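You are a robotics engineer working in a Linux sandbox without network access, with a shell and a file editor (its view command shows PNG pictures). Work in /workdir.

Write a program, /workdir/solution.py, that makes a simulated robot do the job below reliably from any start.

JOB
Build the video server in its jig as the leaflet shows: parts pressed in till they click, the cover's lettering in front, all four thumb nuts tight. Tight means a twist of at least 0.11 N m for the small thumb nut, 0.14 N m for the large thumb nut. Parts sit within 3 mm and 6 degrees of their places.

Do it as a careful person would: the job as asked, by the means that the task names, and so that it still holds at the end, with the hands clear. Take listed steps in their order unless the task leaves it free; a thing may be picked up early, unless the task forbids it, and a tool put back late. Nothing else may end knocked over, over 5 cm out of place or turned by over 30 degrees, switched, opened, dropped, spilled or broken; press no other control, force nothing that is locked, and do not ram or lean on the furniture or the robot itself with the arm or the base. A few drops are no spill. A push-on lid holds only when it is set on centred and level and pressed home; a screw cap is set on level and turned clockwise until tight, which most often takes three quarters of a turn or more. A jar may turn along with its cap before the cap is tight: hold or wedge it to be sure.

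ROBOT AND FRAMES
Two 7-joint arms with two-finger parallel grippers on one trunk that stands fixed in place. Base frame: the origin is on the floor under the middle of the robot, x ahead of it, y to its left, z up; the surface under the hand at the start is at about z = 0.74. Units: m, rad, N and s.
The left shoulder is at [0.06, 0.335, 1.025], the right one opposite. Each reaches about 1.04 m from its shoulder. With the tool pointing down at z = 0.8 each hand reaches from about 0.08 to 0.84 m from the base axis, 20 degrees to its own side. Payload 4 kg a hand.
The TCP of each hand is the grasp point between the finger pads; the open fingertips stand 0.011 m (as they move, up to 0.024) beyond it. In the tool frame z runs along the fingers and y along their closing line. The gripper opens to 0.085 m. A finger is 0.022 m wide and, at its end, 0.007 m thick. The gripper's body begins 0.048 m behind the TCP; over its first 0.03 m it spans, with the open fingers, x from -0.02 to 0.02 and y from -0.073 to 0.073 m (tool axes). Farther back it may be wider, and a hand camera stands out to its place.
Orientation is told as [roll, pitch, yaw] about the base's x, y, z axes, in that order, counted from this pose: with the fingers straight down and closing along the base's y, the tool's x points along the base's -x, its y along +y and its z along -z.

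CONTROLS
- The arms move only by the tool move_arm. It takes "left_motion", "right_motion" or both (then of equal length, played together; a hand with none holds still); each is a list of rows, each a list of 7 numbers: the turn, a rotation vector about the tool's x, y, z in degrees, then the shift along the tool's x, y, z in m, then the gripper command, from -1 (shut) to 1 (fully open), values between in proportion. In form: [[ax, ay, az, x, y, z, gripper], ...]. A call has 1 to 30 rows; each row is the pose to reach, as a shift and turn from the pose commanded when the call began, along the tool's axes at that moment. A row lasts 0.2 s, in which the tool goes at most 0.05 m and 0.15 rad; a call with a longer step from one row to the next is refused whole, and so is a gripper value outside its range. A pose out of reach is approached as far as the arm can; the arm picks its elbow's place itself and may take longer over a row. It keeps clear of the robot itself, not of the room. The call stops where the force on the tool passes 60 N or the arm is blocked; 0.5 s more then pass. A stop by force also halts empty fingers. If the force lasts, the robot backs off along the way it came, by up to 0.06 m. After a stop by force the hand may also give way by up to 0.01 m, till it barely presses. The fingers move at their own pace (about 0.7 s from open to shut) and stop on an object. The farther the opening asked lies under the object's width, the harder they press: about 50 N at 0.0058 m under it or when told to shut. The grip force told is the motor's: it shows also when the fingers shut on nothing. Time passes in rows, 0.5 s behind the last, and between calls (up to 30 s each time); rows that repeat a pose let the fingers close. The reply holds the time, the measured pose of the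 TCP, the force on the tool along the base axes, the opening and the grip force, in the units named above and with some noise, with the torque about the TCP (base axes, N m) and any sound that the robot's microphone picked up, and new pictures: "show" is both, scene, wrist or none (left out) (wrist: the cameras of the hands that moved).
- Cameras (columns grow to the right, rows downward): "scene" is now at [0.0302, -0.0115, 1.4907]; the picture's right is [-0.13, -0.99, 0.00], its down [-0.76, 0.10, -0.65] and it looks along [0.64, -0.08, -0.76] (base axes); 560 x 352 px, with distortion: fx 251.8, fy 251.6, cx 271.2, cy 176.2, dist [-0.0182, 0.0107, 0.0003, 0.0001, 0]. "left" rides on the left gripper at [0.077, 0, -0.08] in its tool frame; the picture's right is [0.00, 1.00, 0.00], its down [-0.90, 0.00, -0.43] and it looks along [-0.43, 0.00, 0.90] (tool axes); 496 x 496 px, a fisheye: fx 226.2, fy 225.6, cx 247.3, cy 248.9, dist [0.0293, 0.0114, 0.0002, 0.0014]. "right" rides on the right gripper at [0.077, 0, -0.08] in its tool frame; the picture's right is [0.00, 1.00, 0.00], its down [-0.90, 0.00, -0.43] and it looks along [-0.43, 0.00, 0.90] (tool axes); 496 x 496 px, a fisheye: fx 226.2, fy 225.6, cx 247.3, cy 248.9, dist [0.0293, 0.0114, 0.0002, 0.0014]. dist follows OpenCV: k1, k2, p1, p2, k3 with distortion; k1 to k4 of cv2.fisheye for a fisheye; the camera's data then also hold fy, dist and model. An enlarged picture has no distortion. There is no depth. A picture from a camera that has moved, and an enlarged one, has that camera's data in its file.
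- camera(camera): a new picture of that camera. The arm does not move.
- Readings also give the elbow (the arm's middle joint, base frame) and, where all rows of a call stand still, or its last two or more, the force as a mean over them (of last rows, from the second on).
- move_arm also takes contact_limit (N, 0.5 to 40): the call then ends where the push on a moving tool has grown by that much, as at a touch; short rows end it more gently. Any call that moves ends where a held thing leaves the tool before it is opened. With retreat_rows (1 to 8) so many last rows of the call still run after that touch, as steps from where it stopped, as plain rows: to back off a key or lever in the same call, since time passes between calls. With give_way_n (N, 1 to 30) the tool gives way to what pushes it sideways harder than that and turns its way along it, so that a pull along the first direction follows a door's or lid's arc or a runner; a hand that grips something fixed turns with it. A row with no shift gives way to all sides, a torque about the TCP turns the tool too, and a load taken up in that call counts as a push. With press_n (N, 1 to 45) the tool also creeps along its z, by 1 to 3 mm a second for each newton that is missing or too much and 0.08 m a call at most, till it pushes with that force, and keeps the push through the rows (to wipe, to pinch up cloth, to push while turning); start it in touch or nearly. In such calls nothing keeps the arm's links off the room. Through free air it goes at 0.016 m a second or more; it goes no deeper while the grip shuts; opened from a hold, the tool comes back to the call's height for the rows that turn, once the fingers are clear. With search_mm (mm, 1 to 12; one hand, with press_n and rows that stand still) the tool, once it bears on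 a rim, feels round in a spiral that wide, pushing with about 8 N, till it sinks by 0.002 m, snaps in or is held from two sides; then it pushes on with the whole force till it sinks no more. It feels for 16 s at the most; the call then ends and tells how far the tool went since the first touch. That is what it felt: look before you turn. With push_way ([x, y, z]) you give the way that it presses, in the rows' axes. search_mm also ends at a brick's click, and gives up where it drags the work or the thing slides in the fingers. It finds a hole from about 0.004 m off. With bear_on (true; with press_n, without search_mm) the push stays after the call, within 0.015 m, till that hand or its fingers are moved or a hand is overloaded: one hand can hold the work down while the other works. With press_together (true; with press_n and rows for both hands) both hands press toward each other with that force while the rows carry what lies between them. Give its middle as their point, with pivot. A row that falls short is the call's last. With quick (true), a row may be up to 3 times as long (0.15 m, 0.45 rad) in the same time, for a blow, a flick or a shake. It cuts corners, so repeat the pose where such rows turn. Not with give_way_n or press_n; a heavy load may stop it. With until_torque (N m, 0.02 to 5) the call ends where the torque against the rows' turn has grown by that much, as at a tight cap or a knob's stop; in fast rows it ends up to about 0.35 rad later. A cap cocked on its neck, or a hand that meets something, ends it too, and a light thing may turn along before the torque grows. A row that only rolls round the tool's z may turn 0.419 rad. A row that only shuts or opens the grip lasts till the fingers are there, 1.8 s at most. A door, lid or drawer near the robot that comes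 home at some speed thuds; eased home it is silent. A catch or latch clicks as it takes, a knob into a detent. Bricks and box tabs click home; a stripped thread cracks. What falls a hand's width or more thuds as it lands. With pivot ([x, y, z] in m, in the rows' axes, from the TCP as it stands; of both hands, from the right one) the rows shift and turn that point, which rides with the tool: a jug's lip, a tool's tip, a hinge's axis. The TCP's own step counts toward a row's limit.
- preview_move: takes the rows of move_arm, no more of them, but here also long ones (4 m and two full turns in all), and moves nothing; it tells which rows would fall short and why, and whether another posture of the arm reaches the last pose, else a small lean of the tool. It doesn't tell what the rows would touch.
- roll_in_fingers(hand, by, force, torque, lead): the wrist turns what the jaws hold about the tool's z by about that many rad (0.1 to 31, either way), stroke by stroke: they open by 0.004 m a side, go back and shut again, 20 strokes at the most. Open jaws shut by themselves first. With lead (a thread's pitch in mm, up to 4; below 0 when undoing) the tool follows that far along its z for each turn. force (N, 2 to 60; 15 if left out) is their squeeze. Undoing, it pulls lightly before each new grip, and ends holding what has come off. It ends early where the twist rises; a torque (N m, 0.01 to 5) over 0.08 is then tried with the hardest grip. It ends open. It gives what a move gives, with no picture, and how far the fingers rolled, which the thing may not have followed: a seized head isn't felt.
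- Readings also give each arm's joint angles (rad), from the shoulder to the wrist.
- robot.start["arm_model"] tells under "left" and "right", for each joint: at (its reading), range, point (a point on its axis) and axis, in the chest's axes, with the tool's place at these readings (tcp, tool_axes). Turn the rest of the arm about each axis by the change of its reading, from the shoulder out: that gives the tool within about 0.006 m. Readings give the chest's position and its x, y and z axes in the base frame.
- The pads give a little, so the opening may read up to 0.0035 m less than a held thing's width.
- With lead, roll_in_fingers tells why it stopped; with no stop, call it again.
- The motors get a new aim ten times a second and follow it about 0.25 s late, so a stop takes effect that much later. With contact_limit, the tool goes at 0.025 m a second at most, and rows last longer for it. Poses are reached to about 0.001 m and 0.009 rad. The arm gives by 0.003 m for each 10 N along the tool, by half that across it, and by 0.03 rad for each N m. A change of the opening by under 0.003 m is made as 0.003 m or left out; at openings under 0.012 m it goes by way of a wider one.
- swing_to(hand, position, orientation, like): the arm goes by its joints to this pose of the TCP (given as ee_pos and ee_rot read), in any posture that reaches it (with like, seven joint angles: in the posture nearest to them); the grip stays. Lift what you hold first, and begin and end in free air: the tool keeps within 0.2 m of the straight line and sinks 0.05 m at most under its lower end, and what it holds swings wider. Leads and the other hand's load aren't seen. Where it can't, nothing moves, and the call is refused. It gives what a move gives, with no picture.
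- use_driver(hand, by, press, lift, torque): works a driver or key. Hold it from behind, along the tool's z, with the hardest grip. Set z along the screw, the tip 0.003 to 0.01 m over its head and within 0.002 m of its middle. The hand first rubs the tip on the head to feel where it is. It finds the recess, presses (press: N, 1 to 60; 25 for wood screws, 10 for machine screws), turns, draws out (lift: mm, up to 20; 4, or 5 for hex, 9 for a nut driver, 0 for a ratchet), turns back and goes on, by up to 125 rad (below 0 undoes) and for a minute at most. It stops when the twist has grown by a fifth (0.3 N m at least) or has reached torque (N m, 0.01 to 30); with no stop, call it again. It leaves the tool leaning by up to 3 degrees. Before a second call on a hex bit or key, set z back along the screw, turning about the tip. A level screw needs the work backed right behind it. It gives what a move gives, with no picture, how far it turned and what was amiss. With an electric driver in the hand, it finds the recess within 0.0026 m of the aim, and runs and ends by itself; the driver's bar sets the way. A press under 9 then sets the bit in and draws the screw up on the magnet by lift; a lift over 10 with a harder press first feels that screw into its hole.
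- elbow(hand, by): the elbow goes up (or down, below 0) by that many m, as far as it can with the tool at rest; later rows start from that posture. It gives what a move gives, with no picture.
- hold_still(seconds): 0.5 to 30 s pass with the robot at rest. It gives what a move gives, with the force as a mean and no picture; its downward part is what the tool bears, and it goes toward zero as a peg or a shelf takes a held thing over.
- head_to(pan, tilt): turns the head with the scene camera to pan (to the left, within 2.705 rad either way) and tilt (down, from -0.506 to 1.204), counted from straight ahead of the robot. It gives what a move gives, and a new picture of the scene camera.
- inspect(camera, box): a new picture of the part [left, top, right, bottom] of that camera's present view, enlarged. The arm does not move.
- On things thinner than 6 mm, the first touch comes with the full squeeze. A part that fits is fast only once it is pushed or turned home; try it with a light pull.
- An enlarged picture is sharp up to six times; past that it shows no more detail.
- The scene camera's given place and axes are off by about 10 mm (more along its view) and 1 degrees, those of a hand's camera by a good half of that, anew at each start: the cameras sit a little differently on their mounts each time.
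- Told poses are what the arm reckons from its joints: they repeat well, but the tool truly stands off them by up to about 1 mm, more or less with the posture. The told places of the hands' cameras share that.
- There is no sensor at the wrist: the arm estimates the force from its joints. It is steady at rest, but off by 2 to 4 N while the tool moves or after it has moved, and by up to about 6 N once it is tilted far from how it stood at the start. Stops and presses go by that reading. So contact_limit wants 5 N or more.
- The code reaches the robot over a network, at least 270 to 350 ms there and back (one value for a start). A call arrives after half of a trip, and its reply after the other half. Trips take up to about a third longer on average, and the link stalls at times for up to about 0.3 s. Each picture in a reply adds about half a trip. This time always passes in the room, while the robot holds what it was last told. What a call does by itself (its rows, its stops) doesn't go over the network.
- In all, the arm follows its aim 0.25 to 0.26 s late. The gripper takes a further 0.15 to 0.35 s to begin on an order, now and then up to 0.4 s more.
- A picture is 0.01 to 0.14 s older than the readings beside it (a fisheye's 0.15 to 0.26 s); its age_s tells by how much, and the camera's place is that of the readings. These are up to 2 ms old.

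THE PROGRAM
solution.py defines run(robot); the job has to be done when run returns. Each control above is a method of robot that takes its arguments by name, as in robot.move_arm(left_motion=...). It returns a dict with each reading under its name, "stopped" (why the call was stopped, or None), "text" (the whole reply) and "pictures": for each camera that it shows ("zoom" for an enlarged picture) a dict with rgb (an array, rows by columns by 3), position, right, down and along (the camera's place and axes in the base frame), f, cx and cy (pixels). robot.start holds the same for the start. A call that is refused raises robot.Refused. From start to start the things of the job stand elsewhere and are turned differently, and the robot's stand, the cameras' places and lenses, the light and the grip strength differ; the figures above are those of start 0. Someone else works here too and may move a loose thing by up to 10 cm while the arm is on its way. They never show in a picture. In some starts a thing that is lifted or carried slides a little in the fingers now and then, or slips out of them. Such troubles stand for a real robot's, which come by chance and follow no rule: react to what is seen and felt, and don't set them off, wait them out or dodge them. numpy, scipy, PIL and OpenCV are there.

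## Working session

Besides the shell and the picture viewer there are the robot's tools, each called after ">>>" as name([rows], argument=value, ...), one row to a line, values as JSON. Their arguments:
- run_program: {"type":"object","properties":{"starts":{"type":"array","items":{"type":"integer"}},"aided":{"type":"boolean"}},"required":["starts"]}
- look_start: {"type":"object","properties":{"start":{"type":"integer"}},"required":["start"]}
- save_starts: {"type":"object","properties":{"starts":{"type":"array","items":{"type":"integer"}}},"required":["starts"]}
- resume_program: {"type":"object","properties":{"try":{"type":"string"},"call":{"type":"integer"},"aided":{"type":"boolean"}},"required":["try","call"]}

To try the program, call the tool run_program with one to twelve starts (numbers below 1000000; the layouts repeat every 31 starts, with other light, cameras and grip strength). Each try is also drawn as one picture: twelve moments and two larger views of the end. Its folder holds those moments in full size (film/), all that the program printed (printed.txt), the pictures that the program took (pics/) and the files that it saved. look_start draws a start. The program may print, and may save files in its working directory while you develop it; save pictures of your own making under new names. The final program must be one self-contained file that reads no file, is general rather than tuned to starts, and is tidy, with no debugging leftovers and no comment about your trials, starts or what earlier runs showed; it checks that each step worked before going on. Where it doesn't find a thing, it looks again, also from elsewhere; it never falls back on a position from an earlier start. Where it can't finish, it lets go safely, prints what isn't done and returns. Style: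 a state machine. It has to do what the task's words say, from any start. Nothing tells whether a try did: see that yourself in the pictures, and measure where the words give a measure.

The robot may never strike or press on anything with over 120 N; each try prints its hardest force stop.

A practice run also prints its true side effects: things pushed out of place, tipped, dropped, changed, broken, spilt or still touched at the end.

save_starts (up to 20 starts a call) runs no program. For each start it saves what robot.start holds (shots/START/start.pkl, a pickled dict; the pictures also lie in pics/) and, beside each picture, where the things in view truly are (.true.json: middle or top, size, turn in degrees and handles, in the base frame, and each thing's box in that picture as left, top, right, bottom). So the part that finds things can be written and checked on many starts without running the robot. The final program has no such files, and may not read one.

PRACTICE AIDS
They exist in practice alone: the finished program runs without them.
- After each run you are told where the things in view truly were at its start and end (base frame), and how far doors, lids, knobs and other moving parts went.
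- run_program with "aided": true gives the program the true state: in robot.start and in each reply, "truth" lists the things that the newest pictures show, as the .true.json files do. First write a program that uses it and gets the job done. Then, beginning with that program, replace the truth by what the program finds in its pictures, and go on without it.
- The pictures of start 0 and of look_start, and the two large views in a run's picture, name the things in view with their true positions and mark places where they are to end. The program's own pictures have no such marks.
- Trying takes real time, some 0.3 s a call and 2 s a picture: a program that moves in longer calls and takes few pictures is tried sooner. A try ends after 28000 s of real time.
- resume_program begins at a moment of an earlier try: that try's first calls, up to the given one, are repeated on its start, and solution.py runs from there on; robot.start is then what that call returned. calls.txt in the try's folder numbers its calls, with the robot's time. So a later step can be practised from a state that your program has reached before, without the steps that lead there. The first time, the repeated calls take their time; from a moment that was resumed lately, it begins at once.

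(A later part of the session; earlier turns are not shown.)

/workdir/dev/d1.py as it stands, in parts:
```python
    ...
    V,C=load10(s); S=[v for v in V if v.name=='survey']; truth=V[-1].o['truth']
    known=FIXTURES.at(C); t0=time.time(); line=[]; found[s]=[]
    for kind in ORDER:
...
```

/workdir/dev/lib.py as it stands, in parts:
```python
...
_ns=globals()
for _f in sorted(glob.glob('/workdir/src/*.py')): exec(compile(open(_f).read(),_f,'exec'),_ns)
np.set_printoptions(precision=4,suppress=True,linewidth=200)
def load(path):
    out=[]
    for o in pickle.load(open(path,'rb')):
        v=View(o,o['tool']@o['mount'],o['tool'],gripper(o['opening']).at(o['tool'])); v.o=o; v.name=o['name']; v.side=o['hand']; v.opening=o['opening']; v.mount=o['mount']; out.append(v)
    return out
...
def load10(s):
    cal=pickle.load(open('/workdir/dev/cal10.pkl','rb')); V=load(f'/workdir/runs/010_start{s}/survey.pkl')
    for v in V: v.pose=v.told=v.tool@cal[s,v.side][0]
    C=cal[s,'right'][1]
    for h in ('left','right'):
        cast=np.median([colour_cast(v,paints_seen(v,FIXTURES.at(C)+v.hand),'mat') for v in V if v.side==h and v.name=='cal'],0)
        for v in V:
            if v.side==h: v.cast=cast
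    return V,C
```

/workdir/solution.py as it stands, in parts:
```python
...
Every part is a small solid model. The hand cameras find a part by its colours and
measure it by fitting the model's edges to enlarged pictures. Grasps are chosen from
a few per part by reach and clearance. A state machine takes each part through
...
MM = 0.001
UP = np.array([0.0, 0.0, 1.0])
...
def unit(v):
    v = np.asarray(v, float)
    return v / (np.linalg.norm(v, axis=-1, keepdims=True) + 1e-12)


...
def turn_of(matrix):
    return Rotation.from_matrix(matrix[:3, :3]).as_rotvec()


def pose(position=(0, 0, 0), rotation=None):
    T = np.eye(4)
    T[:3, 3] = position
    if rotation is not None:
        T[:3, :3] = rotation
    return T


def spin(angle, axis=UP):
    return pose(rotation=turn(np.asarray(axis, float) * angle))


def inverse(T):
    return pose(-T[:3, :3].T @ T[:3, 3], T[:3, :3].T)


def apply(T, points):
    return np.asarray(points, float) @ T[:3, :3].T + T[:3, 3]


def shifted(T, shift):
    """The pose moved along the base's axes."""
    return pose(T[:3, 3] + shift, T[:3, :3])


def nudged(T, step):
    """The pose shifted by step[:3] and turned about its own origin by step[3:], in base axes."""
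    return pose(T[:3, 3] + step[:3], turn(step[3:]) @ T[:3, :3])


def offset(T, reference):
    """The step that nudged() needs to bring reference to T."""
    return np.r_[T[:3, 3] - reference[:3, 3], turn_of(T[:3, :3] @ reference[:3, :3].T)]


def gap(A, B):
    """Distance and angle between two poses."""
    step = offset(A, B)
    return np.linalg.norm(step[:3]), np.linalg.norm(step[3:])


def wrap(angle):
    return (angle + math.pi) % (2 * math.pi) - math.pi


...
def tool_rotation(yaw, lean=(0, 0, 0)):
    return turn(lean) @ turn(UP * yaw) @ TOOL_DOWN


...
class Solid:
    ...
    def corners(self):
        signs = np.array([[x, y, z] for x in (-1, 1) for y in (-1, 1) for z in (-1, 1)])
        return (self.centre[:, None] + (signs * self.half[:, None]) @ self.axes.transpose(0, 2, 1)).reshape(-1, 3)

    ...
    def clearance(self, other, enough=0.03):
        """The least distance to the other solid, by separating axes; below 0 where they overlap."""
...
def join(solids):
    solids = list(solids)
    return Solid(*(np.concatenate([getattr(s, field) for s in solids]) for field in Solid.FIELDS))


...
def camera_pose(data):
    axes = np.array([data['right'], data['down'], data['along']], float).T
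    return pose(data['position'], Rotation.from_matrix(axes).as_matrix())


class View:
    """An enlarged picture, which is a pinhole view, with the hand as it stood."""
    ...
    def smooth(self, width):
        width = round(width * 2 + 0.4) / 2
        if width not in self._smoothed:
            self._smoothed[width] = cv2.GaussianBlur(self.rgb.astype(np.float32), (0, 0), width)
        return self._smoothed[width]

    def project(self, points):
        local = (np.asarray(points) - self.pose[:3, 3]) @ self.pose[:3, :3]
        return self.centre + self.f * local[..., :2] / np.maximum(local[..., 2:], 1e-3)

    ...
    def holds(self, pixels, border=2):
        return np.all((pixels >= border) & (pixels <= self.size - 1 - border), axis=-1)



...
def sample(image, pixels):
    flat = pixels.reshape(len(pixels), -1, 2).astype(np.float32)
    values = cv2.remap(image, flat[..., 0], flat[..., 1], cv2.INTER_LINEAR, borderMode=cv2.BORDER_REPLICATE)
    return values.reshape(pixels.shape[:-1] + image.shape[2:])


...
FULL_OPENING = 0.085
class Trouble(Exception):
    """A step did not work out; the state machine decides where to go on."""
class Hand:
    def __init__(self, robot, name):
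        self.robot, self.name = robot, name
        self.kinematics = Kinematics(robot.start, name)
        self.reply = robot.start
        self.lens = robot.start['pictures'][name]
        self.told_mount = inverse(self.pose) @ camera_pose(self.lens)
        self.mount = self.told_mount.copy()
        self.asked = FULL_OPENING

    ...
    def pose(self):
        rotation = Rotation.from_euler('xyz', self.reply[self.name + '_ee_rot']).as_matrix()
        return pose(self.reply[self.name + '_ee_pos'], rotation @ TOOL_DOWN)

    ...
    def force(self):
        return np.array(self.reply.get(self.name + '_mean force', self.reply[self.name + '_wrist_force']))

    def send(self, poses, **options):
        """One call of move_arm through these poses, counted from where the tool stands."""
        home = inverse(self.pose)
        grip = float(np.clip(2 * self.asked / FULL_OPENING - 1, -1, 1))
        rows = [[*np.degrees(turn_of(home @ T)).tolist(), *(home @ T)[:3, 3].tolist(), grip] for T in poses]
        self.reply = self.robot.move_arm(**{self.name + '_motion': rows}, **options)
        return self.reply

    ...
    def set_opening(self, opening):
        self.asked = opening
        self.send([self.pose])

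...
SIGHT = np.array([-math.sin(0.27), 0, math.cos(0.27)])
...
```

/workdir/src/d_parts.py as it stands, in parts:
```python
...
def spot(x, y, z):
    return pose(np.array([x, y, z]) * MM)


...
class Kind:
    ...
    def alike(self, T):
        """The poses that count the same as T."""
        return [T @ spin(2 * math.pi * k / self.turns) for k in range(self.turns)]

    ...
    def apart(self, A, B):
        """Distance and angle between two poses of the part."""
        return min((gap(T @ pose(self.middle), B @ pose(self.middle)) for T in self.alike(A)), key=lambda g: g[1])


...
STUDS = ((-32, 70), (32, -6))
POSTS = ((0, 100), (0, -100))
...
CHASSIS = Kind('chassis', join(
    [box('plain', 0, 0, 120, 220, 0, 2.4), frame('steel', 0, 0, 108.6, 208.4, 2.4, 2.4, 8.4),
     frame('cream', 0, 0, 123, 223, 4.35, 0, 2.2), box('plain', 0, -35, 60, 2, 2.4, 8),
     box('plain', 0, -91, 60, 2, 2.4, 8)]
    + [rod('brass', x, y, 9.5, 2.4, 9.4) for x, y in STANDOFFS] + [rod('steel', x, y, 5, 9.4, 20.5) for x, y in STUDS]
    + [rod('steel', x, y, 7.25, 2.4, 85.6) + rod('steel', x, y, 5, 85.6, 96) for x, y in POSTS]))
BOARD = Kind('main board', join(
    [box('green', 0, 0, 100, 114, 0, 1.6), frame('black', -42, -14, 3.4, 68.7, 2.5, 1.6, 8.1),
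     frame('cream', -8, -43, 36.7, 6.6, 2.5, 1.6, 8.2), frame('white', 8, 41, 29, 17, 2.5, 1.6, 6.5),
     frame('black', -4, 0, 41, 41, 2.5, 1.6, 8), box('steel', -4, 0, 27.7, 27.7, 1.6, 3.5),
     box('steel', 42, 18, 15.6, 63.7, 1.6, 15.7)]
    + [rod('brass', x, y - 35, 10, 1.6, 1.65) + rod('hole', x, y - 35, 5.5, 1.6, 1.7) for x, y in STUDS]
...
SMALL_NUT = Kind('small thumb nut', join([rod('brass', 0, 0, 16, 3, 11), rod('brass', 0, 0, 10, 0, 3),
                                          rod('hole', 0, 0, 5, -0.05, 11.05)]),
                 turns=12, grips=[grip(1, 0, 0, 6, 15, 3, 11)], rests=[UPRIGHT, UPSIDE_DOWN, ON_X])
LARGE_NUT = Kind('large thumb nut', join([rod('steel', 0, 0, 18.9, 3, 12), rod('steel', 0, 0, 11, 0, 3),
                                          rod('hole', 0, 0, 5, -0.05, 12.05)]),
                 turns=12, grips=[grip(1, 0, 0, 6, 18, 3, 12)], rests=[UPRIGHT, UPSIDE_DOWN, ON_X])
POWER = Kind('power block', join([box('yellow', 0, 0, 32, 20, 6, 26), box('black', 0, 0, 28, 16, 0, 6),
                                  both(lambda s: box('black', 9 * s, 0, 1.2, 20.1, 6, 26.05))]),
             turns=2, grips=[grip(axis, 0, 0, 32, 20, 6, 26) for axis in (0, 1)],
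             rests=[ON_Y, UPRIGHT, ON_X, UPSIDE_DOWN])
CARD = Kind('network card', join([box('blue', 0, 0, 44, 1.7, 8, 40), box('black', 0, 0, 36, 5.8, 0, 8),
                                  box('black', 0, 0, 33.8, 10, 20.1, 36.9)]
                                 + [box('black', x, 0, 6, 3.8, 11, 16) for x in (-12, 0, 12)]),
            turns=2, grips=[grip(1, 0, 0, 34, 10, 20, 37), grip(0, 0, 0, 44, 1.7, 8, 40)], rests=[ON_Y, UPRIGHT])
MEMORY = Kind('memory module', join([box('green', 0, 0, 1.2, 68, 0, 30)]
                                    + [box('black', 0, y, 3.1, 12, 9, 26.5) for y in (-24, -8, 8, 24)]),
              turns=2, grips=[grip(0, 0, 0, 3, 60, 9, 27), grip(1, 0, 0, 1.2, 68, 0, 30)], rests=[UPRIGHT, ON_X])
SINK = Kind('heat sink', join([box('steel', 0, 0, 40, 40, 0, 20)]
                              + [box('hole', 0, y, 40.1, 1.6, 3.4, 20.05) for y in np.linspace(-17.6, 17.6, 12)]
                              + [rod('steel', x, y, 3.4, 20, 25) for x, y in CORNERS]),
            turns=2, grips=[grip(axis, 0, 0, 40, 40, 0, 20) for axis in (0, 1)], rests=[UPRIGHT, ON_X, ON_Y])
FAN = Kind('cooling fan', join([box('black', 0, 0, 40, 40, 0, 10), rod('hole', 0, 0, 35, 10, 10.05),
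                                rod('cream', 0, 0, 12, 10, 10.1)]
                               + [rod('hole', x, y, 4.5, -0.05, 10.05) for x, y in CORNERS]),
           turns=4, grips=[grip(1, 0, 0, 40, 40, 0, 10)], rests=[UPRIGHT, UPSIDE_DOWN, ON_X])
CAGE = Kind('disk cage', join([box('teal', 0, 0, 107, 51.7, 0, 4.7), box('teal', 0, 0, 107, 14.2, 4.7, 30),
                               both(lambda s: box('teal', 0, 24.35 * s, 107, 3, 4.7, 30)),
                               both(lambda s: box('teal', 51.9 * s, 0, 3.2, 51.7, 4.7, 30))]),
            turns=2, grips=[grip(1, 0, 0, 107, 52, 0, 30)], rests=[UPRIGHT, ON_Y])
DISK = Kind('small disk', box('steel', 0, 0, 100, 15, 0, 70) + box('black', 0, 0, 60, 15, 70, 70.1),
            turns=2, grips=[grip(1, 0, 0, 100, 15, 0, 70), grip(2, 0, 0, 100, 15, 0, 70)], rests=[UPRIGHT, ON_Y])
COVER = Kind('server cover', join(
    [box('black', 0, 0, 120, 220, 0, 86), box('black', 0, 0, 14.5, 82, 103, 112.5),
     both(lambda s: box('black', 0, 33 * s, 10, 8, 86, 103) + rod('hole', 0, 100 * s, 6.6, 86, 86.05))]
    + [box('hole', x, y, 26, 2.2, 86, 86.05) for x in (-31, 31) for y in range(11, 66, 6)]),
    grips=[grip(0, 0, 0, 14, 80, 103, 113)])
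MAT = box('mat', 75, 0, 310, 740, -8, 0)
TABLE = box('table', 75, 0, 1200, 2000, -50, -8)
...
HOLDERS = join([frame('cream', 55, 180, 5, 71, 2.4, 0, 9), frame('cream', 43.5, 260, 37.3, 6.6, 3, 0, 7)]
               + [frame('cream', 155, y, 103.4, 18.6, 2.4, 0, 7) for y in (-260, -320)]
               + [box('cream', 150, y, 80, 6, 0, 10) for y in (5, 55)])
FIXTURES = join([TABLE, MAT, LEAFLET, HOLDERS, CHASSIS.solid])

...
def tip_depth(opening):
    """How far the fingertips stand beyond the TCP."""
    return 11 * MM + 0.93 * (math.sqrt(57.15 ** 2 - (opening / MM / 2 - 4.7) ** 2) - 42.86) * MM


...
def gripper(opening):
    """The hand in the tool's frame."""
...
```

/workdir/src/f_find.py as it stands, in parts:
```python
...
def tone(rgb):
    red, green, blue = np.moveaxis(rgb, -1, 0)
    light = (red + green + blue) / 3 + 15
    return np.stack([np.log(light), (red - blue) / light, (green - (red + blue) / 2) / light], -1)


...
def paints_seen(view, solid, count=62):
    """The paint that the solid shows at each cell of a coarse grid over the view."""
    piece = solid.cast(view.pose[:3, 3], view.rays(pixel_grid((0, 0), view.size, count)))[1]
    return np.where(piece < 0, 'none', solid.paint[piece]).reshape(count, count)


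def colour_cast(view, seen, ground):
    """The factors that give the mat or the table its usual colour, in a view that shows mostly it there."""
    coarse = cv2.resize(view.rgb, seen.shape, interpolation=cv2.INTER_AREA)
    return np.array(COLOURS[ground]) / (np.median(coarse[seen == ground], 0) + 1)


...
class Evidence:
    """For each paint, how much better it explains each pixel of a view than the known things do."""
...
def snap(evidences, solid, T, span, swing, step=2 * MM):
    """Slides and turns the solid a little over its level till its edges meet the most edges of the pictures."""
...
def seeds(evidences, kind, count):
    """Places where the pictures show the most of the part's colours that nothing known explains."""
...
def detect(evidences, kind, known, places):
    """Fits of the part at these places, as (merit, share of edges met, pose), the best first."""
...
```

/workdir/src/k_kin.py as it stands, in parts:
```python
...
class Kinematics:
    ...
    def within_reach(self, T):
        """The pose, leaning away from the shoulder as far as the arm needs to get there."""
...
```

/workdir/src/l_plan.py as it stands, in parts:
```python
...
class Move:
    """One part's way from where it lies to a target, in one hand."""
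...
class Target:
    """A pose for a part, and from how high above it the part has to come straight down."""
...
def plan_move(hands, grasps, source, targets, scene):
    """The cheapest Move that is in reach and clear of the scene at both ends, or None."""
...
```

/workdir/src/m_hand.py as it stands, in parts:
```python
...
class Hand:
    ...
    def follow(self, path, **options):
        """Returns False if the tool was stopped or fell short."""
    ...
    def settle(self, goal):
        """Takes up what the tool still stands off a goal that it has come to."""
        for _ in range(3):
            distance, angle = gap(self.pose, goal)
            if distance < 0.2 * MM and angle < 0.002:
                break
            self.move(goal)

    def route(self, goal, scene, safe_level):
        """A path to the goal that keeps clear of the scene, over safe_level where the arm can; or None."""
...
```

```bash
cd /workdir; cat > src/n_setup.py <<'E'


# ---------------------------------------------------------------- finding the kit and tuning the cameras

TABLE_LEVEL = 0.74


def find_kit(picture):
    """Roughly where the chassis stands, from the blue mat in a picture of the scene camera; or None."""
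    view, cell = View(picture, camera_pose(picture)), 4 * MM
    mat_size = 2 * MAT.half[0]
    xs, ys = np.arange(0.15, 1.2, cell), np.arange(-0.9, 0.9, cell)
    ground = np.stack(np.meshgrid(xs, ys, [TABLE_LEVEL + mat_size[2]]), -1)[:, :, 0]
    pixels = view.project(ground)
    tones, seen = tone(sample(view.smooth(0.5), pixels)), view.holds(pixels)
    tones -= np.median(tones[seen], 0)
    blue = seen & (np.abs(tones - [-0.1, -0.42, -0.01]) < [0.6, 0.2, 0.06]).all(-1)
    blue = cv2.morphologyEx(np.uint8(blue), cv2.MORPH_OPEN, np.ones((3, 3), np.uint8))
    _, labels = cv2.connectedComponents(cv2.dilate(blue, np.ones((9, 9), np.uint8)))
    if not blue.any():
        return None
    points = ground[(labels == np.bincount(labels[blue > 0]).argmax()) & (blue > 0)]
    centre, size, angle = cv2.minAreaRect(np.float32(points[:, :2]))
    if np.abs(np.sort(size) - mat_size[:2]).max() > 0.05:
        return None
    yaw = wrap(2 * math.radians(angle + 90 * (size[0] > size[1]))) / 2
    return pose([*centre, ground[0, 0, 2]]) @ spin(yaw) @ pose(-MAT.centre[0] * [1, 1, 0])


def tuning_poses(hand, kit):
    """Six poses from which the hand's camera sees the chassis, turned and leaning differently."""
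    side, outward = hand.kinematics.side, unit((kit[:3, 3] - hand.kinematics.shoulder) * [1, 1, 0])
    for yaw, lean in ((1.57, 0.4), (0, 0.4), (0, 0), (1.57, 0), (3.14, 0), (-1.57, 0)):
        rotation = tool_rotation(math.atan2(outward[1], outward[0]) + side * (yaw + 0.3), np.cross(outward, UP) * lean)
        yield pose(kit[:3, 3] - rotation @ (hand.mount[:3, 3] + (0.25 + 0.1 * lean) * SIGHT), rotation)


def tune(views, told_mount, kit, level=None):
    """Where the camera truly sits on its hand, where the chassis stands, and the share of its edges met."""
    mount = told_mount
    for span in (0.04, 0.008, 0.003):
        sights, shares = [], []
        for view in views:
            view.pose = view.told = view.tool @ mount
            ground = (MAT + TABLE).at(kit)
            T = snap([Evidence(view, ground + view.hand)], CHASSIS.solid, kit, span, 1.6 * span,
                     3 * MM if span > 0.01 else 2 * MM)
            share, T = fit([view], CHASSIS.solid, T, ground, min(0.008, 0.6 * span),
                           (0.005, 0.005, 0.012, 0.02, 0.02, 0.03))
            sights.append((view.tool, inverse(view.told) @ T))
            shares.append(share)

        def misfits(x, start=kit):
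            camera, T = told_mount @ nudged(np.eye(4), x[:6]), nudged(start, x[6:])
            rows = [offset(inverse(tool @ camera) @ T, seen) / [3e-4, 3e-4, 6e-4, 0.003, 0.003, 0.002]
                    for tool, seen in sights]
            touched = 0.0 if level is None else (T[2, 3] - level) / 1e-4
            return np.concatenate(rows + [x[:6] / [0.008, 0.008, 0.008, 0.012, 0.012, 0.012], T[2, :2] / 0.002,
                                          [touched]])

        x = least_squares(misfits, np.zeros(12), loss='soft_l1', f_scale=2, x_scale=1e-3).x
        mount, kit = told_mount @ nudged(np.eye(4), x[:6]), nudged(kit, x[6:])
    return mount, kit, float(np.median(shares))
E
cat > src/p_job.py <<'E'


# ---------------------------------------------------------------- the job

class Part:
    """One part of the kit: its seat in the chassis, and how far above that it first meets the server."""

    def __init__(self, kind, x, y, z, entry, twist=None):
        self.kind, self.seat, self.entry, self.twist = kind, spot(x, y, z), entry * MM, twist
        self.pose, self.seated, self.tries = None, False, 0

    def solid(self):
        return self.kind.solid.at(self.pose)

    def centre(self):
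        return apply(self.pose, self.kind.middle)


def leaflet():
    return ([Part(BOARD, 0, 35, 9.4, 12.6)]
            + [Part(SMALL_NUT, x, y, 11, 11, twist=0.11) for x, y in STUDS[::-1]]
            + [Part(CARD, -8, -8, 11, 6.6), Part(POWER, 8, 76, 11, 4.9), Part(MEMORY, -42, 21, 11, 6.5),
               Part(SINK, -4, 35, 12.9, 4.5), Part(FAN, -4, 35, 32.9, 5), Part(CAGE, 0, -63, 2.4, 5.6),
               Part(DISK, 0, -78, 7.1, 25.3), Part(DISK, 0, -48, 7.1, 25.3), Part(COVER, 0, 0, 2.4, 96)]
            + [Part(LARGE_NUT, x, y, 88.4, 9.6, twist=0.14) for x, y in POSTS])


PLAINEST_FIRST = (COVER, BOARD, CAGE, DISK, POWER, CARD, FAN, SINK, MEMORY, LARGE_NUT, SMALL_NUT)
SURVEY_SPOTS = ((10, 170), (160, 90), (160, 290), (0, 310))
SAFE_HEIGHT = 0.13
HOVER = 20 * MM


def patch(centre, radius):
    """Points that mark out a level round patch."""
    return centre + radius * np.array([[1, 0, 0], [-1, 0, 0], [0, 1, 0], [0, -1, 0], [0, 0, 0]])


class Job:
    def __init__(self, robot):
        self.robot = robot
        self.hands = [Hand(robot, 'right'), Hand(robot, 'left')]
        self.parts = leaflet()
        self.grasps = functools.lru_cache(None)(Grasps)
        self.kit = self.part = self.move = self.in_hand = None

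    def run(self):
        state = self.set_up
        while state:
            try:
                state = state()
            except Trouble as trouble:
                state = self.recover(trouble)

    # what is known

    def server(self):
        return join([CHASSIS.solid] + [part.kind.solid.at(part.seat) for part in self.parts if part.seated])

    def surroundings(self, without=None):
        loose = [part.solid() for part in self.parts
                 if part.pose is not None and not part.seated and part is not without]
        return join([FIXTURES.at(self.kit)] + loose)

    def scene(self, without=None):
        return self.surroundings(without) + self.server().at(self.kit)

    def nearest_hand(self, point):
        return min(self.hands, key=lambda hand: np.linalg.norm(point - hand.kinematics.shoulder))

    # getting about and looking

    def travel(self, hand, goal):
        for other in self.hands:
            if other is not hand and gap(other.pose, other.rest)[0] > 0.03:
                self.go(other, other.rest)
        self.go(hand, goal)

    def go(self, hand, goal):
        path = hand.route(goal, self.scene(self.part if hand.load else None), self.kit[2, 3] + SAFE_HEIGHT)
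        if path is None:
            raise Trouble('no clear way for the hand')
        if not hand.follow(path):
            raise Trouble('the hand did not get through')

    def view_of(self, hand, points, distance, slant, earlier=()):
        vantage = hand.vantage(points, distance, slant, self.scene(self.part), earlier)
        if vantage is None:
            raise Trouble('no place to look from')
        self.travel(hand, vantage)
        return hand.look(points, 0.0)

    def recognise(self, part, views, least_merit):
        known = self.scene(part)
        evidences = [Evidence(view, known + view.hand) for view in views]
        found = detect(evidences, part.kind, known, seeds(evidences, part.kind, 6))
        note('recognise', part, found)
        part.pose = found[0][2] if found and found[0][0] > least_merit else None
        return part.pose is not None

    # states

    def set_up(self):
        for hand in self.hands:
            hand.move(hand.rest)
        self.kit = find_kit(self.robot.camera(camera='scene')['pictures']['scene'])
        note('kit', self.kit)
        return self.tune_cameras

    def tune_cameras(self):
        for hand in self.hands:
            views = []
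            for goal in tuning_poses(hand, self.kit):
                self.travel(hand, goal)
                views.append(hand.look(apply(self.kit, patch(np.zeros(3), 0.125) * [0.7, 1, 1]), 0.02))
            hand.cast = np.median([colour_cast(view, paints_seen(view, self.scene() + view.hand), 'mat')
                                   for view in views], 0)
            for view in views:
                view.cast = hand.cast
            hand.mount, kit, share = tune(views, hand.told_mount, self.kit)
            note('tuned', hand.name, kit, share)
            level = self.touch_floor(hand, kit)
            hand.mount, kit, share = tune(views, hand.told_mount, kit, level)
            note('tuned', hand.name, kit, share)
            if hand is self.hands[0]:
                self.kit = kit
            hand.bias = (self.kit - kit)[:3, 3]
        return self.survey

    def touch_floor(self, hand, kit):
        """The level of the chassis as the hand feels it."""
        hand.asked = 0.0
        floor = 2 * CHASSIS.solid.half[0, 2]
        touch = kit @ pose([0, -0.055, floor + tip_depth(0)], tool_rotation(-math.pi / 2))
        self.travel(hand, shifted(touch, 8 * MM * UP))
        hand.move(shifted(touch, -6 * MM * UP), step=MM, contact_limit=6)
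        level = hand.pose[2, 3] - tip_depth(0) - floor
        note('touch', level, hand.force)
        hand.move(shifted(touch, 20 * MM * UP))
        hand.asked = FULL_OPENING
        return level

    def survey(self):
        views = []
        for hand in self.hands[::-1]:
            for x, y in SURVEY_SPOTS:
                centre = apply(self.kit, np.array([x, y * hand.kinematics.side, 0]) * MM)
                views.append(self.view_of(hand, patch(centre, 0.13), 0.31, 0.3))
        for kind in PLAINEST_FIRST:
            for part in self.parts:
                if part.kind is kind and part.pose is None and not part.seated:
                    self.recognise(part, views, 0.45)
        return self.choose

    def choose(self):
        self.part = next((part for part in self.parts if not part.seated), None)
        return self.part and self.locate

    def locate(self):
        part = self.part
        if part.pose is None:
            return self.survey
        hand, points = self.nearest_hand(part.centre()), patch(part.centre(), 1.1 * part.kind.radius + 0.025)
        views = []
        for _ in range(2):
            views.append(self.view_of(hand, points, max(0.18, 0.12 + 1.7 * part.kind.radius), 0.45, views))
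        if not self.recognise(part, views, 0.6):
            raise Trouble(f'the {part.kind.name} is not where it was')
        return self.plan

    def plan(self):
        part = self.part
        targets = [Target(T, part.entry + HOVER, coaxial=part.twist is not None)
                   for T in part.kind.alike(self.kit @ part.seat)]
        self.move = plan_move(self.hands, self.grasps(part.kind), part.pose, targets, self.scene(part))
        note('plan', part, self.move)
        if self.move is None:
            raise Trouble(f'no way to hold the {part.kind.name}')
        return self.grip

    def grip(self):
        part, move, hand = self.part, self.move, self.move.hand
        scene, at = self.scene(part), part.pose @ move.tool
        openings = [min(FULL_OPENING, move.width + 2 * play * MM) for play in (10, 7, 4)]
        hand.asked = next((o for o in openings if gripper(o).at(at).clearance(scene) > 4 * MM), openings[-1])
        rise = part.solid().corners()[:, 2].max() - gripper(hand.asked).at(at).corners()[:, 2].min() + 12 * MM
        self.travel(hand, hand.kinematics.within_reach(shifted(at, rise * UP)))
        view = hand.look(part.solid().corners(), 0.2)
        share, T = fit([view], part.kind.solid, part.pose, scene, 3 * MM, (0.002, 0.002, 0.0004, 0.005, 0.005, 0.03))
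        note('pregrasp', part, share, T, view)
        if share < 0.3 or part.kind.apart(T, part.pose)[0] > 4 * MM:
            raise Trouble(f'the {part.kind.name} has moved')
        part.pose, at = T, T @ move.tool
        if not hand.follow([hand.kinematics.within_reach(T) for T in hand.path([shifted(at, rise * UP), at], 4 * MM)],
                           contact_limit=8):
            raise Trouble(f'the fingers met something on their way to the {part.kind.name}')
        hand.settle(at)
        hand.set_opening(max(0.0, move.width - 7 * MM))
        note('gripped', part, hand.opening, move.width)
        if not -4.5 * MM < hand.opening - move.width < 2 * MM:
            raise Trouble(f'the fingers missed the {part.kind.name}')
        self.in_hand = inverse(move.tool)
        hand.load = part.kind.solid.at(self.in_hand)
        hand.move(shifted(at, 12 * MM * UP), step=4 * MM)
        return self.align

    def align(self):
        part, move, hand = self.part, self.move, self.move.hand
        seat = inverse(self.kit) @ move.target.pose
        self.travel(hand, shifted(move.target.pose @ inverse(self.in_hand), move.target.rise * UP))
        held = hand.load.at(hand.pose)
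        points = np.r_[held.corners(), part.kind.solid.at(move.target.pose).corners()]
        view = hand.look(np.r_[points, patch(move.target.pose[:3, 3], 0.04)], 0.05)
        share, T = fit([view], part.kind.solid, view.tool @ self.in_hand, self.scene(part), 3 * MM,
                       (0.001, 0.0004, 0.0007, 0.005, 0.03, 0.005), view.tool @ pose([0, 0, tip_depth(move.width) - 5 * MM]))
        before, self.in_hand = self.in_hand, inverse(view.tool) @ T
        hand.load = part.kind.solid.at(self.in_hand)
        met, kit = fit([view], self.server(), self.kit, self.surroundings(part) + part.kind.solid.at(T), 3 * MM,
                       (0.001, 0.001, 0.0005, 0.002, 0.002, 0.005), move.target.pose)
        note('align', part, share, before, met, kit, view)
        if met > 0.35:
            self.kit = kit
        move.target.pose = self.kit @ seat
        return self.insert

    def insert(self):
        part, move, hand = self.part, self.move, self.move.hand
        home = move.target.pose @ inverse(self.in_hand)
        down = (home[:3, :3].T @ -UP).tolist()

        def height():
            return (hand.pose - home)[2, 3]

        hand.move(shifted(home, move.target.rise * UP))
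        above = shifted(home, (part.entry + 4 * MM) * UP)
        hand.move(above, step=5 * MM, contact_limit=8)
        hand.settle(above)
        hand.move(shifted(home, -MM * UP), step=2 * MM, contact_limit=8)
        note('down', part, height(), offset(hand.pose, home))
        if height() > part.entry - 1.5 * MM:
            hand.send([hand.pose] * 3, press_n=12, search_mm=4, push_way=down)
            note('searched', part, height(), offset(hand.pose, home))
        if part.twist:
            for _ in range(3):
                hand.reply = self.robot.roll_in_fingers(hand=hand.name, by=25, lead=0.8, torque=1.5 * part.twist)
                note('rolled', part, height(), offset(hand.pose, home))
                break
        else:
            for force in (15, 30, 45):
                hand.send([hand.pose] * 5, press_n=force, push_way=down)
                note('pressed', part, height(), offset(hand.pose, home))
                if 'click' in hand.reply['text']:
                    break
        hand.set_opening(move.width + 6 * MM)
        hand.load = None
        part.pose = move.target.pose
        hand.move(shifted(hand.pose, 25 * MM * UP), step=0.01)
        return self.check

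    def check(self):
        part, hand = self.part, self.move.hand
        view = hand.look(np.r_[part.solid().corners(), patch(part.centre(), 0.04)], 0.05)
        share, T = fit([view], part.kind.solid, part.pose, self.scene(part), 3 * MM, (0.001, 0.001, 0.003, 0.02, 0.02, 0.02))
        note('check', part, share, T, view)
        part.seated = True
        return self.choose

    def recover(self, trouble):
        print('Trouble:', trouble)
        for hand in self.hands:
            if hand.load is not None:
                return None
        self.part.tries += 1
        if self.part.tries > 2:
            return None
        return self.locate


def run(robot):
    Job(robot).run()
E
python3 - <<'E'
def sub(f,a,b,n=1):
    s=open(f).read(); assert a in s,(f,a); open(f,'w').write(s.replace(a,b) if n==0 else s.replace(a,b,n))
sub('/workdir/src/d_parts.py',"LEAFLET, HOLDERS, CHASSIS.solid])","LEAFLET, HOLDERS])")
sub('/workdir/dev/lib.py',"FIXTURES.at(C)+v.hand","(FIXTURES+CHASSIS.solid).at(C)+v.hand")
sub('/workdir/dev/d1.py',"known=FIXTURES.at(C)","known=(FIXTURES+CHASSIS.solid).at(C)")
E
cat > dev/hook.py <<'E'


# ======== development harness
import pickle, traceback, base64, zlib, time as _time
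np.set_printoptions(precision=2, suppress=True, linewidth=250)
class Dev:
    job=None; log=None; calls=0; truth={}; views=[]; states={}; t=0
KINDS={k.name:k for k in PLAINEST_FIRST}
def L(*a):
    Dev.log.write(f'[{Dev.calls} {Dev.t:.0f}s] '+' '.join(str(x) for x in a)+'\n'); Dev.log.flush()
def mmdeg(o): return np.r_[o[:3]*1000,np.degrees(o[3:])]
def terr(part,T):
    c=apply(T,part.kind.middle); ts=[t for t in Dev.truth.get(part.kind.name,[])]
    if not ts: return ''
    t=min(ts,key=lambda t:np.linalg.norm(c-t['centre']))
    return f"err {(c-t['centre'])*1000} tilt {np.degrees(np.arccos(np.clip(T[2,2],-1,1))):.0f}/{t['tilt']}"
def note(what,*a):
    J=Dev.job
    if what=='recognise':
        part,found=a; L('#',what,part.kind.name,[(round(m,2),round(s,2)) for m,s,_ in found[:3]],(apply(found[0][2],part.kind.middle)*1000,terr(part,found[0][2])) if found else '')
    elif what=='plan':
        part,m=a
        L('# plan',part.kind.name,*((m.hand.name,'tool',m.tool[:3,3]*1000,'z',m.tool[:3,2],'y',m.tool[:3,1],'w',round(m.width*1000,1),'tilts',[round(float(np.degrees(np.arccos(-(T@m.tool)[2,2].clip(-1,1))))) for T in (part.pose,m.target.pose)]) if m else ('NONE',)))
    elif what in('pregrasp','check'):
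        part,share,T,v=a; L('#',what,part.kind.name,round(share,2),mmdeg(offset(T,part.pose)),terr(part,T))
    elif what=='align':
        part,share,before,met,kit,v=a; L('# align',part.kind.name,round(share,2),mmdeg(offset(J.in_hand,before)),'server',round(met,2),mmdeg(offset(kit,J.kit)))
    elif what in('down','searched','pressed','rolled'):
        L('#',what,a[0].kind.name,mmdeg(a[2]),'F',J.move.hand.force)
    else:
        L('#',what,*[x.kind.name if isinstance(x,Part) else (np.r_[x[:3,3]*1000,np.degrees(turn_of(x))] if isinstance(x,np.ndarray) and x.shape==(4,4) else round(x,4) if isinstance(x,float) else x) for x in a])
class Spy:
    def __init__(self,robot): self._r=robot; self.start=robot.start; self.Refused=robot.Refused
    def __getattr__(self,name):
        f=getattr(self._r,name)
        def call(**k):
            r=f(**k); Dev.calls+=1; Dev.t=r.get('time_s',Dev.t)
            if r.get('truth'):
                by={}
                for t in r['truth']: by.setdefault(t['name'],[]).append(t)
                Dev.truth.update(by)
            opts={a:(np.round(b,2).tolist() if isinstance(b,list) else b) for a,b in k.items() if not a.endswith('_motion') and a not in('box','camera')}
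            extra={a:b for a,b in r.items() if a not in self.start and a not in('pictures','truth') and 'mean force' not in a}
            if r.get('stopped') or extra or name=='roll_in_fingers': L('   ',name,opts,'stopped:',r.get('stopped'),extra)
            if name=='roll_in_fingers' and not hasattr(Dev,'shown'): Dev.shown=1; L(r['text'])
            return r
        return call
_look=Hand.look
def look(self,points,border=0.1):
    v=_look(self,points,border); J=Dev.job
    Dev.views.append(dict(call=Dev.calls,state=Dev.state,hand=self.name,jpg=cv2.imencode('.png',v.rgb)[1],f=v.f,cx=v.centre[0],cy=v.centre[1],tool=v.tool,told=v.told,opening=self.opening,cast=self.cast,snap=snapshot(J),truth=dict(Dev.truth)))
    return v
Hand.look=look
def snapshot(J):
    m=J.move
    return dict(job={k:v for k,v in J.__dict__.items() if k not in('robot','hands','parts','grasps','part','move')},part=J.parts.index(J.part) if J.part else None,
        parts=[{k:v for k,v in p.__dict__.items() if k in('pose','seated','tries')} for p in J.parts],
        hands=[{k:v for k,v in h.__dict__.items() if k in('bias','cast','told_mount','mount','asked')} for h in J.hands],loaded=[h.load is not None for h in J.hands],
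        move=m and dict({k:v for k,v in m.__dict__.items() if k not in('hand','target')},hand=J.hands.index(m.hand),target=dict(m.target.__dict__)))
def restore(J,s):
    J.__dict__.update(s['job']); J.part=None if s['part'] is None else J.parts[s['part']]
    for p,d in zip(J.parts,s['parts']): p.__dict__.update(d)
    for h,d,l in zip(J.hands,s['hands'],s['loaded']): h.__dict__.update(d); h.load=J.part.kind.solid.at(J.in_hand) if l else None
    if s['move']:
        J.move=Move.__new__(Move); J.move.__dict__.update(s['move']); J.move.hand=J.hands[s['move']['hand']]; J.move.target=Target(None,0); J.move.target.__dict__.update(s['move']['target'])
def run(robot):
    Dev.log=open('log.txt','w'); spy=Spy(robot); t0=_time.process_time(); first=robot.start
    if RESUME:
        R=pickle.loads(zlib.decompress(base64.b64decode(RESUME))); spy.start=R['start']; Dev.calls=R['call']
    else: R=None
    for t in first.get('truth',[]): Dev.truth.setdefault(t['name'],[]).append(t)
    base={k:v for k,v in spy.start.items() if k not in('pictures','truth')}
    base['pictures']={k:dict(v,rgb=np.zeros((v['rgb'].shape[0],1),np.uint8)) for k,v in spy.start['pictures'].items()}
    J=Dev.job=Job(spy); state=J.set_up
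    if R:
        restore(J,R['snap']); state=getattr(J,R['state']); r=robot.hold_still(seconds=0.5); Dev.calls+=1
        for h in J.hands: h.reply=r
    try:
        while state:
            Dev.state=state.__name__; Dev.states[Dev.calls,Dev.state]=pickle.loads(pickle.dumps(snapshot(J)))
            if STOP and STOP(J,Dev.state): break
            L('==',Dev.state,J.part.kind.name if J.part else '')
            try: state=state()
            except Trouble as t:
                L('!! TROUBLE',t); J.trouble=str(t); state=J.recover(t)
    except Exception:
        L(traceback.format_exc()); print(traceback.format_exc()[-600:])
    print('seated',sum(p.seated for p in J.parts),'calls',Dev.calls,'pics',len(Dev.views),'cpu',round(_time.process_time()-t0))
    pickle.dump(dict(views=Dev.views,states=Dev.states,start=base),open('dev.pkl','wb'))
E
cat > dev/build.py <<'E'
"""build.py [--stop expr] [--resume run call state] [--extra file]"""
import sys,glob,pickle,base64,zlib
a=sys.argv[1:]; src=''.join(open(f).read() for f in sorted(glob.glob('/workdir/src/*.py')))
tail='\nRESUME=None\nSTOP=None\n'
if '--stop' in a: tail+='STOP=lambda J,s: '+a[a.index('--stop')+1]+'\n'
if '--resume' in a:
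    i=a.index('--resume'); D=pickle.load(open(f'/workdir/runs/{a[i+1]}/dev.pkl','rb')); call=int(a[i+2])
    key=[k for k in D['states'] if k[0]==call and k[1]==a[i+3]][0]
    tail+='RESUME=%r\n'%base64.b64encode(zlib.compress(pickle.dumps(dict(start=D['start'],call=call,state=key[1],snap=D['states'][key]))))
if '--extra' in a: tail+=open(a[a.index('--extra')+1]).read()
open('/workdir/solution.py','w').write(src+open('/workdir/dev/hook.py').read()+tail)
E
cat > dev/t.py <<'E'
from lib import *
import json
for s in range(20):
    st=pickle.load(open(f'shots/{s}/start.pkl','rb')); K=find_kit(st['pictures']['scene'])
    print(s,None if K is None else (K[:3,3],np.degrees(turn_of(K))[2].round(1)),end='; ')
E
python3 dev/t.py; python3 dev/build.py
```

```text
0 (array([ 0.577, -0.076,  0.748]), np.float64(0.0)); 1 (array([ 0.605, -0.066,  0.748]), np.float64(0.0)); 2 (array([ 0.593, -0.078,  0.748]), np.float64(0.0)); 3 (array([ 0.567, -0.078,  0.748]), np.float64(0.0)); 4 (array([ 0.5804, -0.1226,  0.748 ]), np.float64(-0.7)); 5 (array([ 0.587, -0.056,  0.748]), np.float64(0.0)); 6 (array([ 0.575, -0.056,  0.748]), np.float64(0.0)); 7 (array([ 0.583, -0.076,  0.748]), np.float64(0.0)); 8 (array([ 0.613, -0.078,  0.748]), np.float64(0.0)); 9 (array([ 0.575, -0.086,  0.748]), np.float64(0.0)); 10 (array([ 0.6035, -0.0647,  0.748 ]), np.float64(0.5)); 11 (array([ 0.5617, -0.0837,  0.748 ]), np.float64(-0.7)); 12 (array([ 0.6076, -0.0599,  0.748 ]), np.float64(-0.5)); 13 (array([ 0.5549, -0.0499,  0.748 ]), np.float64(-0.6)); 14 (array([ 0.5935, -0.0824,  0.748 ]), np.float64(0.5)); 15 (array([ 0.5878, -0.0765,  0.748 ]), np.float64(0.8)); 16 (array([ 0.5994, -0.0744,  0.748 ]), np.float64(0.5)); 17 (array([ 0.5687, -0.0745,  0.748 ]), np.float64(-0.7)); 18 (array([ 0.5887, -0.0764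,  0.748 ]), np.float64(0.5)); 19 (array([ 0.577, -0.078,  0.748]), np.float64(0.0)); 
```

>>> run_program(starts=[2,5,19], aided=true)

```text
start 2: the program ran to its end; ended at 284 s after 126 calls; force stops 0; side effects: none; picture: runs/011_start2/film.png
truly, at the start (base frame, m): main board middle [0.73, -0.04, 0.766], turned -90.0 degrees; server cover middle [0.74, 0.165, 0.804], turned -90.0 degrees; small thumb nut middle [0.582, 0.101, 0.753], turned -93.0 degrees; small thumb nut middle [0.58, 0.13, 0.753], turned -90.0 degrees; heat sink middle [0.715, -0.16, 0.76], turned -90.0 degrees; memory module middle [0.635, 0.11, 0.763], turned -90.0 degrees; network card middle [0.573, 0.171, 0.753], turned -67.0 degrees; power block middle [0.633, 0.231, 0.758], turned -145.0 degrees; cooling fan middle [0.613, -0.413, 0.753], turned 2.0 degrees; disk cage middle [0.73, -0.25, 0.763], turned -90.0 degrees; small disk middle [0.735, -0.33, 0.783], turned -90.0 degrees; small disk middle [0.735, -0.39, 0.783], turned -90.0 degrees; large thumb nut middle [0.614, -0.227, 0.754], turned -26.0 degrees; large thumb nut middle [0.619, -0.271, 0.754], turned -175.0 degrees; server chassis middle [0.58, -0.07, 0.797], turned -90.0 degrees; server kit board middle [0.655, -0.07, 0.749], turned -90.0 degrees
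truly, at the end (base frame, m): main board middle [0.58, -0.034, 0.766], turned -90.0 degrees; server cover middle [0.74, 0.165, 0.804], turned -90.0 degrees; small thumb nut middle [0.582, 0.101, 0.753], turned -93.0 degrees; small thumb nut middle [0.58, 0.13, 0.753], turned -90.0 degrees; heat sink middle [0.715, -0.16, 0.76], turned -90.0 degrees; memory module middle [0.635, 0.11, 0.763], turned -90.0 degrees; network card middle [0.574, 0.171, 0.753], turned -67.0 degrees; power block middle [0.633, 0.231, 0.758], turned -146.0 degrees; cooling fan middle [0.613, -0.413, 0.753], turned 2.0 degrees; disk cage middle [0.73, -0.25, 0.763], turned -90.0 degrees; small disk middle [0.735, -0.33, 0.783], turned -90.0 degrees; small disk middle [0.735, -0.39, 0.783], turned -90.0 degrees; large thumb nut middle [0.614, -0.227, 0.754], turned -26.0 degrees; large thumb nut middle [0.619, -0.271, 0.754], turned -175.0 degrees; server chassis middle [0.58, -0.069, 0.797], turned -90.0 degrees; server kit board middle [0.655, -0.07, 0.749], turned -90.0 degrees
Trouble: the small thumb nut is not where it was
Trouble: the small thumb nut is not where it was
Trouble: the small thumb nut is not where it was
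seated 1 calls 126 pics 47 cpu 72

start 5: the program ran to its end; ended at 243 s after 105 calls; force stops 0; side effects: none; picture: runs/011_start5/film.png
truly, at the start (base frame, m): main board middle [0.734, -0.027, 0.766], turned 13.0 degrees; server cover middle [0.74, 0.165, 0.804], turned -90.0 degrees; small thumb nut middle [0.58, 0.08, 0.753], turned -90.0 degrees; small thumb nut middle [0.562, 0.143, 0.753], turned -124.0 degrees; heat sink middle [0.715, -0.16, 0.76], turned -90.0 degrees; memory module middle [0.635, 0.11, 0.763], turned -90.0 degrees; network card middle [0.579, 0.201, 0.753], turned 144.0 degrees; power block middle [0.608, 0.284, 0.758], turned -30.0 degrees; cooling fan middle [0.607, -0.417, 0.753], turned 96.0 degrees; disk cage middle [0.716, -0.253, 0.763], turned 172.0 degrees; small disk middle [0.735, -0.33, 0.783], turned -90.0 degrees; small disk middle [0.735, -0.39, 0.783], turned -90.0 degrees; large thumb nut middle [0.6, -0.225, 0.754], turned -90.0 degrees; large thumb nut middle [0.6, -0.275, 0.754], turned -90.0 degrees; server chassis middle [0.58, -0.07, 0.797], turned -90.0 degrees; server kit board middle [0.655, -0.07, 0.749], turned -90.0 degrees
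truly, at the end (base frame, m): main board middle [0.58, -0.036, 0.766], turned -90.0 degrees; server cover middle [0.74, 0.165, 0.804], turned -90.0 degrees; small thumb nut middle [0.58, 0.08, 0.753], turned -90.0 degrees; small thumb nut middle [0.562, 0.143, 0.753], turned -124.0 degrees; heat sink middle [0.715, -0.16, 0.76], turned -90.0 degrees; memory module middle [0.635, 0.11, 0.763], turned -90.0 degrees; network card middle [0.579, 0.201, 0.753], turned 144.0 degrees; power block middle [0.608, 0.284, 0.758], turned -31.0 degrees; cooling fan middle [0.607, -0.417, 0.753], turned 96.0 degrees; disk cage middle [0.716, -0.253, 0.763], turned 172.0 degrees; small disk middle [0.735, -0.33, 0.783], turned -90.0 degrees; small disk middle [0.735, -0.39, 0.783], turned -90.0 degrees; large thumb nut middle [0.6, -0.225, 0.754], turned -90.0 degrees; large thumb nut middle [0.6, -0.275, 0.754], turned -90.0 degrees; server chassis middle [0.581, -0.07, 0.797], turned -90.0 degrees; server kit board middle [0.655, -0.07, 0.749], turned -90.0 degrees
Trouble: the hand did not get through
Trouble: the small thumb nut is not where it was
Trouble: the small thumb nut is not where it was
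seated 1 calls 105 pics 37 cpu 71

start 19: the program ran to its end; ended at 255 s after 108 calls; force stops 0; side effects: none; picture: runs/011_start19/film.png
truly, at the start (base frame, m): main board middle [0.73, -0.04, 0.766], turned -90.0 degrees; server cover middle [0.74, 0.165, 0.804], turned -90.0 degrees; small thumb nut middle [0.58, 0.08, 0.753], turned -90.0 degrees; small thumb nut middle [0.58, 0.13, 0.753], turned -90.0 degrees; heat sink middle [0.78, -0.139, 0.76], turned -103.0 degrees; memory module middle [0.635, 0.11, 0.763], turned -90.0 degrees; network card middle [0.587, 0.285, 0.753], turned 76.0 degrees; power block middle [0.627, 0.25, 0.761], turned -90.0 degrees; cooling fan middle [0.568, -0.351, 0.753], turned -31.0 degrees; disk cage middle [0.73, -0.25, 0.763], turned -90.0 degrees; small disk middle [0.735, -0.33, 0.783], turned -90.0 degrees; small disk middle [0.735, -0.39, 0.783], turned -90.0 degrees; large thumb nut middle [0.617, -0.226, 0.754], turned -152.0 degrees; large thumb nut middle [0.6, -0.275, 0.754], turned -90.0 degrees; server chassis middle [0.58, -0.07, 0.797], turned -90.0 degrees; server kit board middle [0.655, -0.07, 0.749], turned -90.0 degrees
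truly, at the end (base frame, m): main board middle [0.58, -0.034, 0.766], turned -90.0 degrees; server cover middle [0.74, 0.165, 0.804], turned -90.0 degrees; small thumb nut middle [0.58, 0.08, 0.753], turned -90.0 degrees; small thumb nut middle [0.58, 0.13, 0.753], turned -90.0 degrees; heat sink middle [0.78, -0.139, 0.76], turned -103.0 degrees; memory module middle [0.635, 0.11, 0.763], turned -90.0 degrees; network card middle [0.587, 0.285, 0.753], turned 76.0 degrees; power block middle [0.627, 0.25, 0.761], turned -90.0 degrees; cooling fan middle [0.568, -0.351, 0.753], turned -31.0 degrees; disk cage middle [0.73, -0.25, 0.763], turned -90.0 degrees; small disk middle [0.735, -0.33, 0.783], turned -90.0 degrees; small disk middle [0.735, -0.39, 0.783], turned -90.0 degrees; large thumb nut middle [0.617, -0.226, 0.754], turned -152.0 degrees; large thumb nut middle [0.6, -0.275, 0.754], turned -90.0 degrees; server chassis middle [0.58, -0.069, 0.797], turned -90.0 degrees; server kit board middle [0.655, -0.07, 0.749], turned -90.0 degrees
Trouble: no way to hold the small thumb nut
Trouble: the small thumb nut is not where it was
Trouble: the small thumb nut is not where it was
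seated 1 calls 108 pics 39 cpu 68
```

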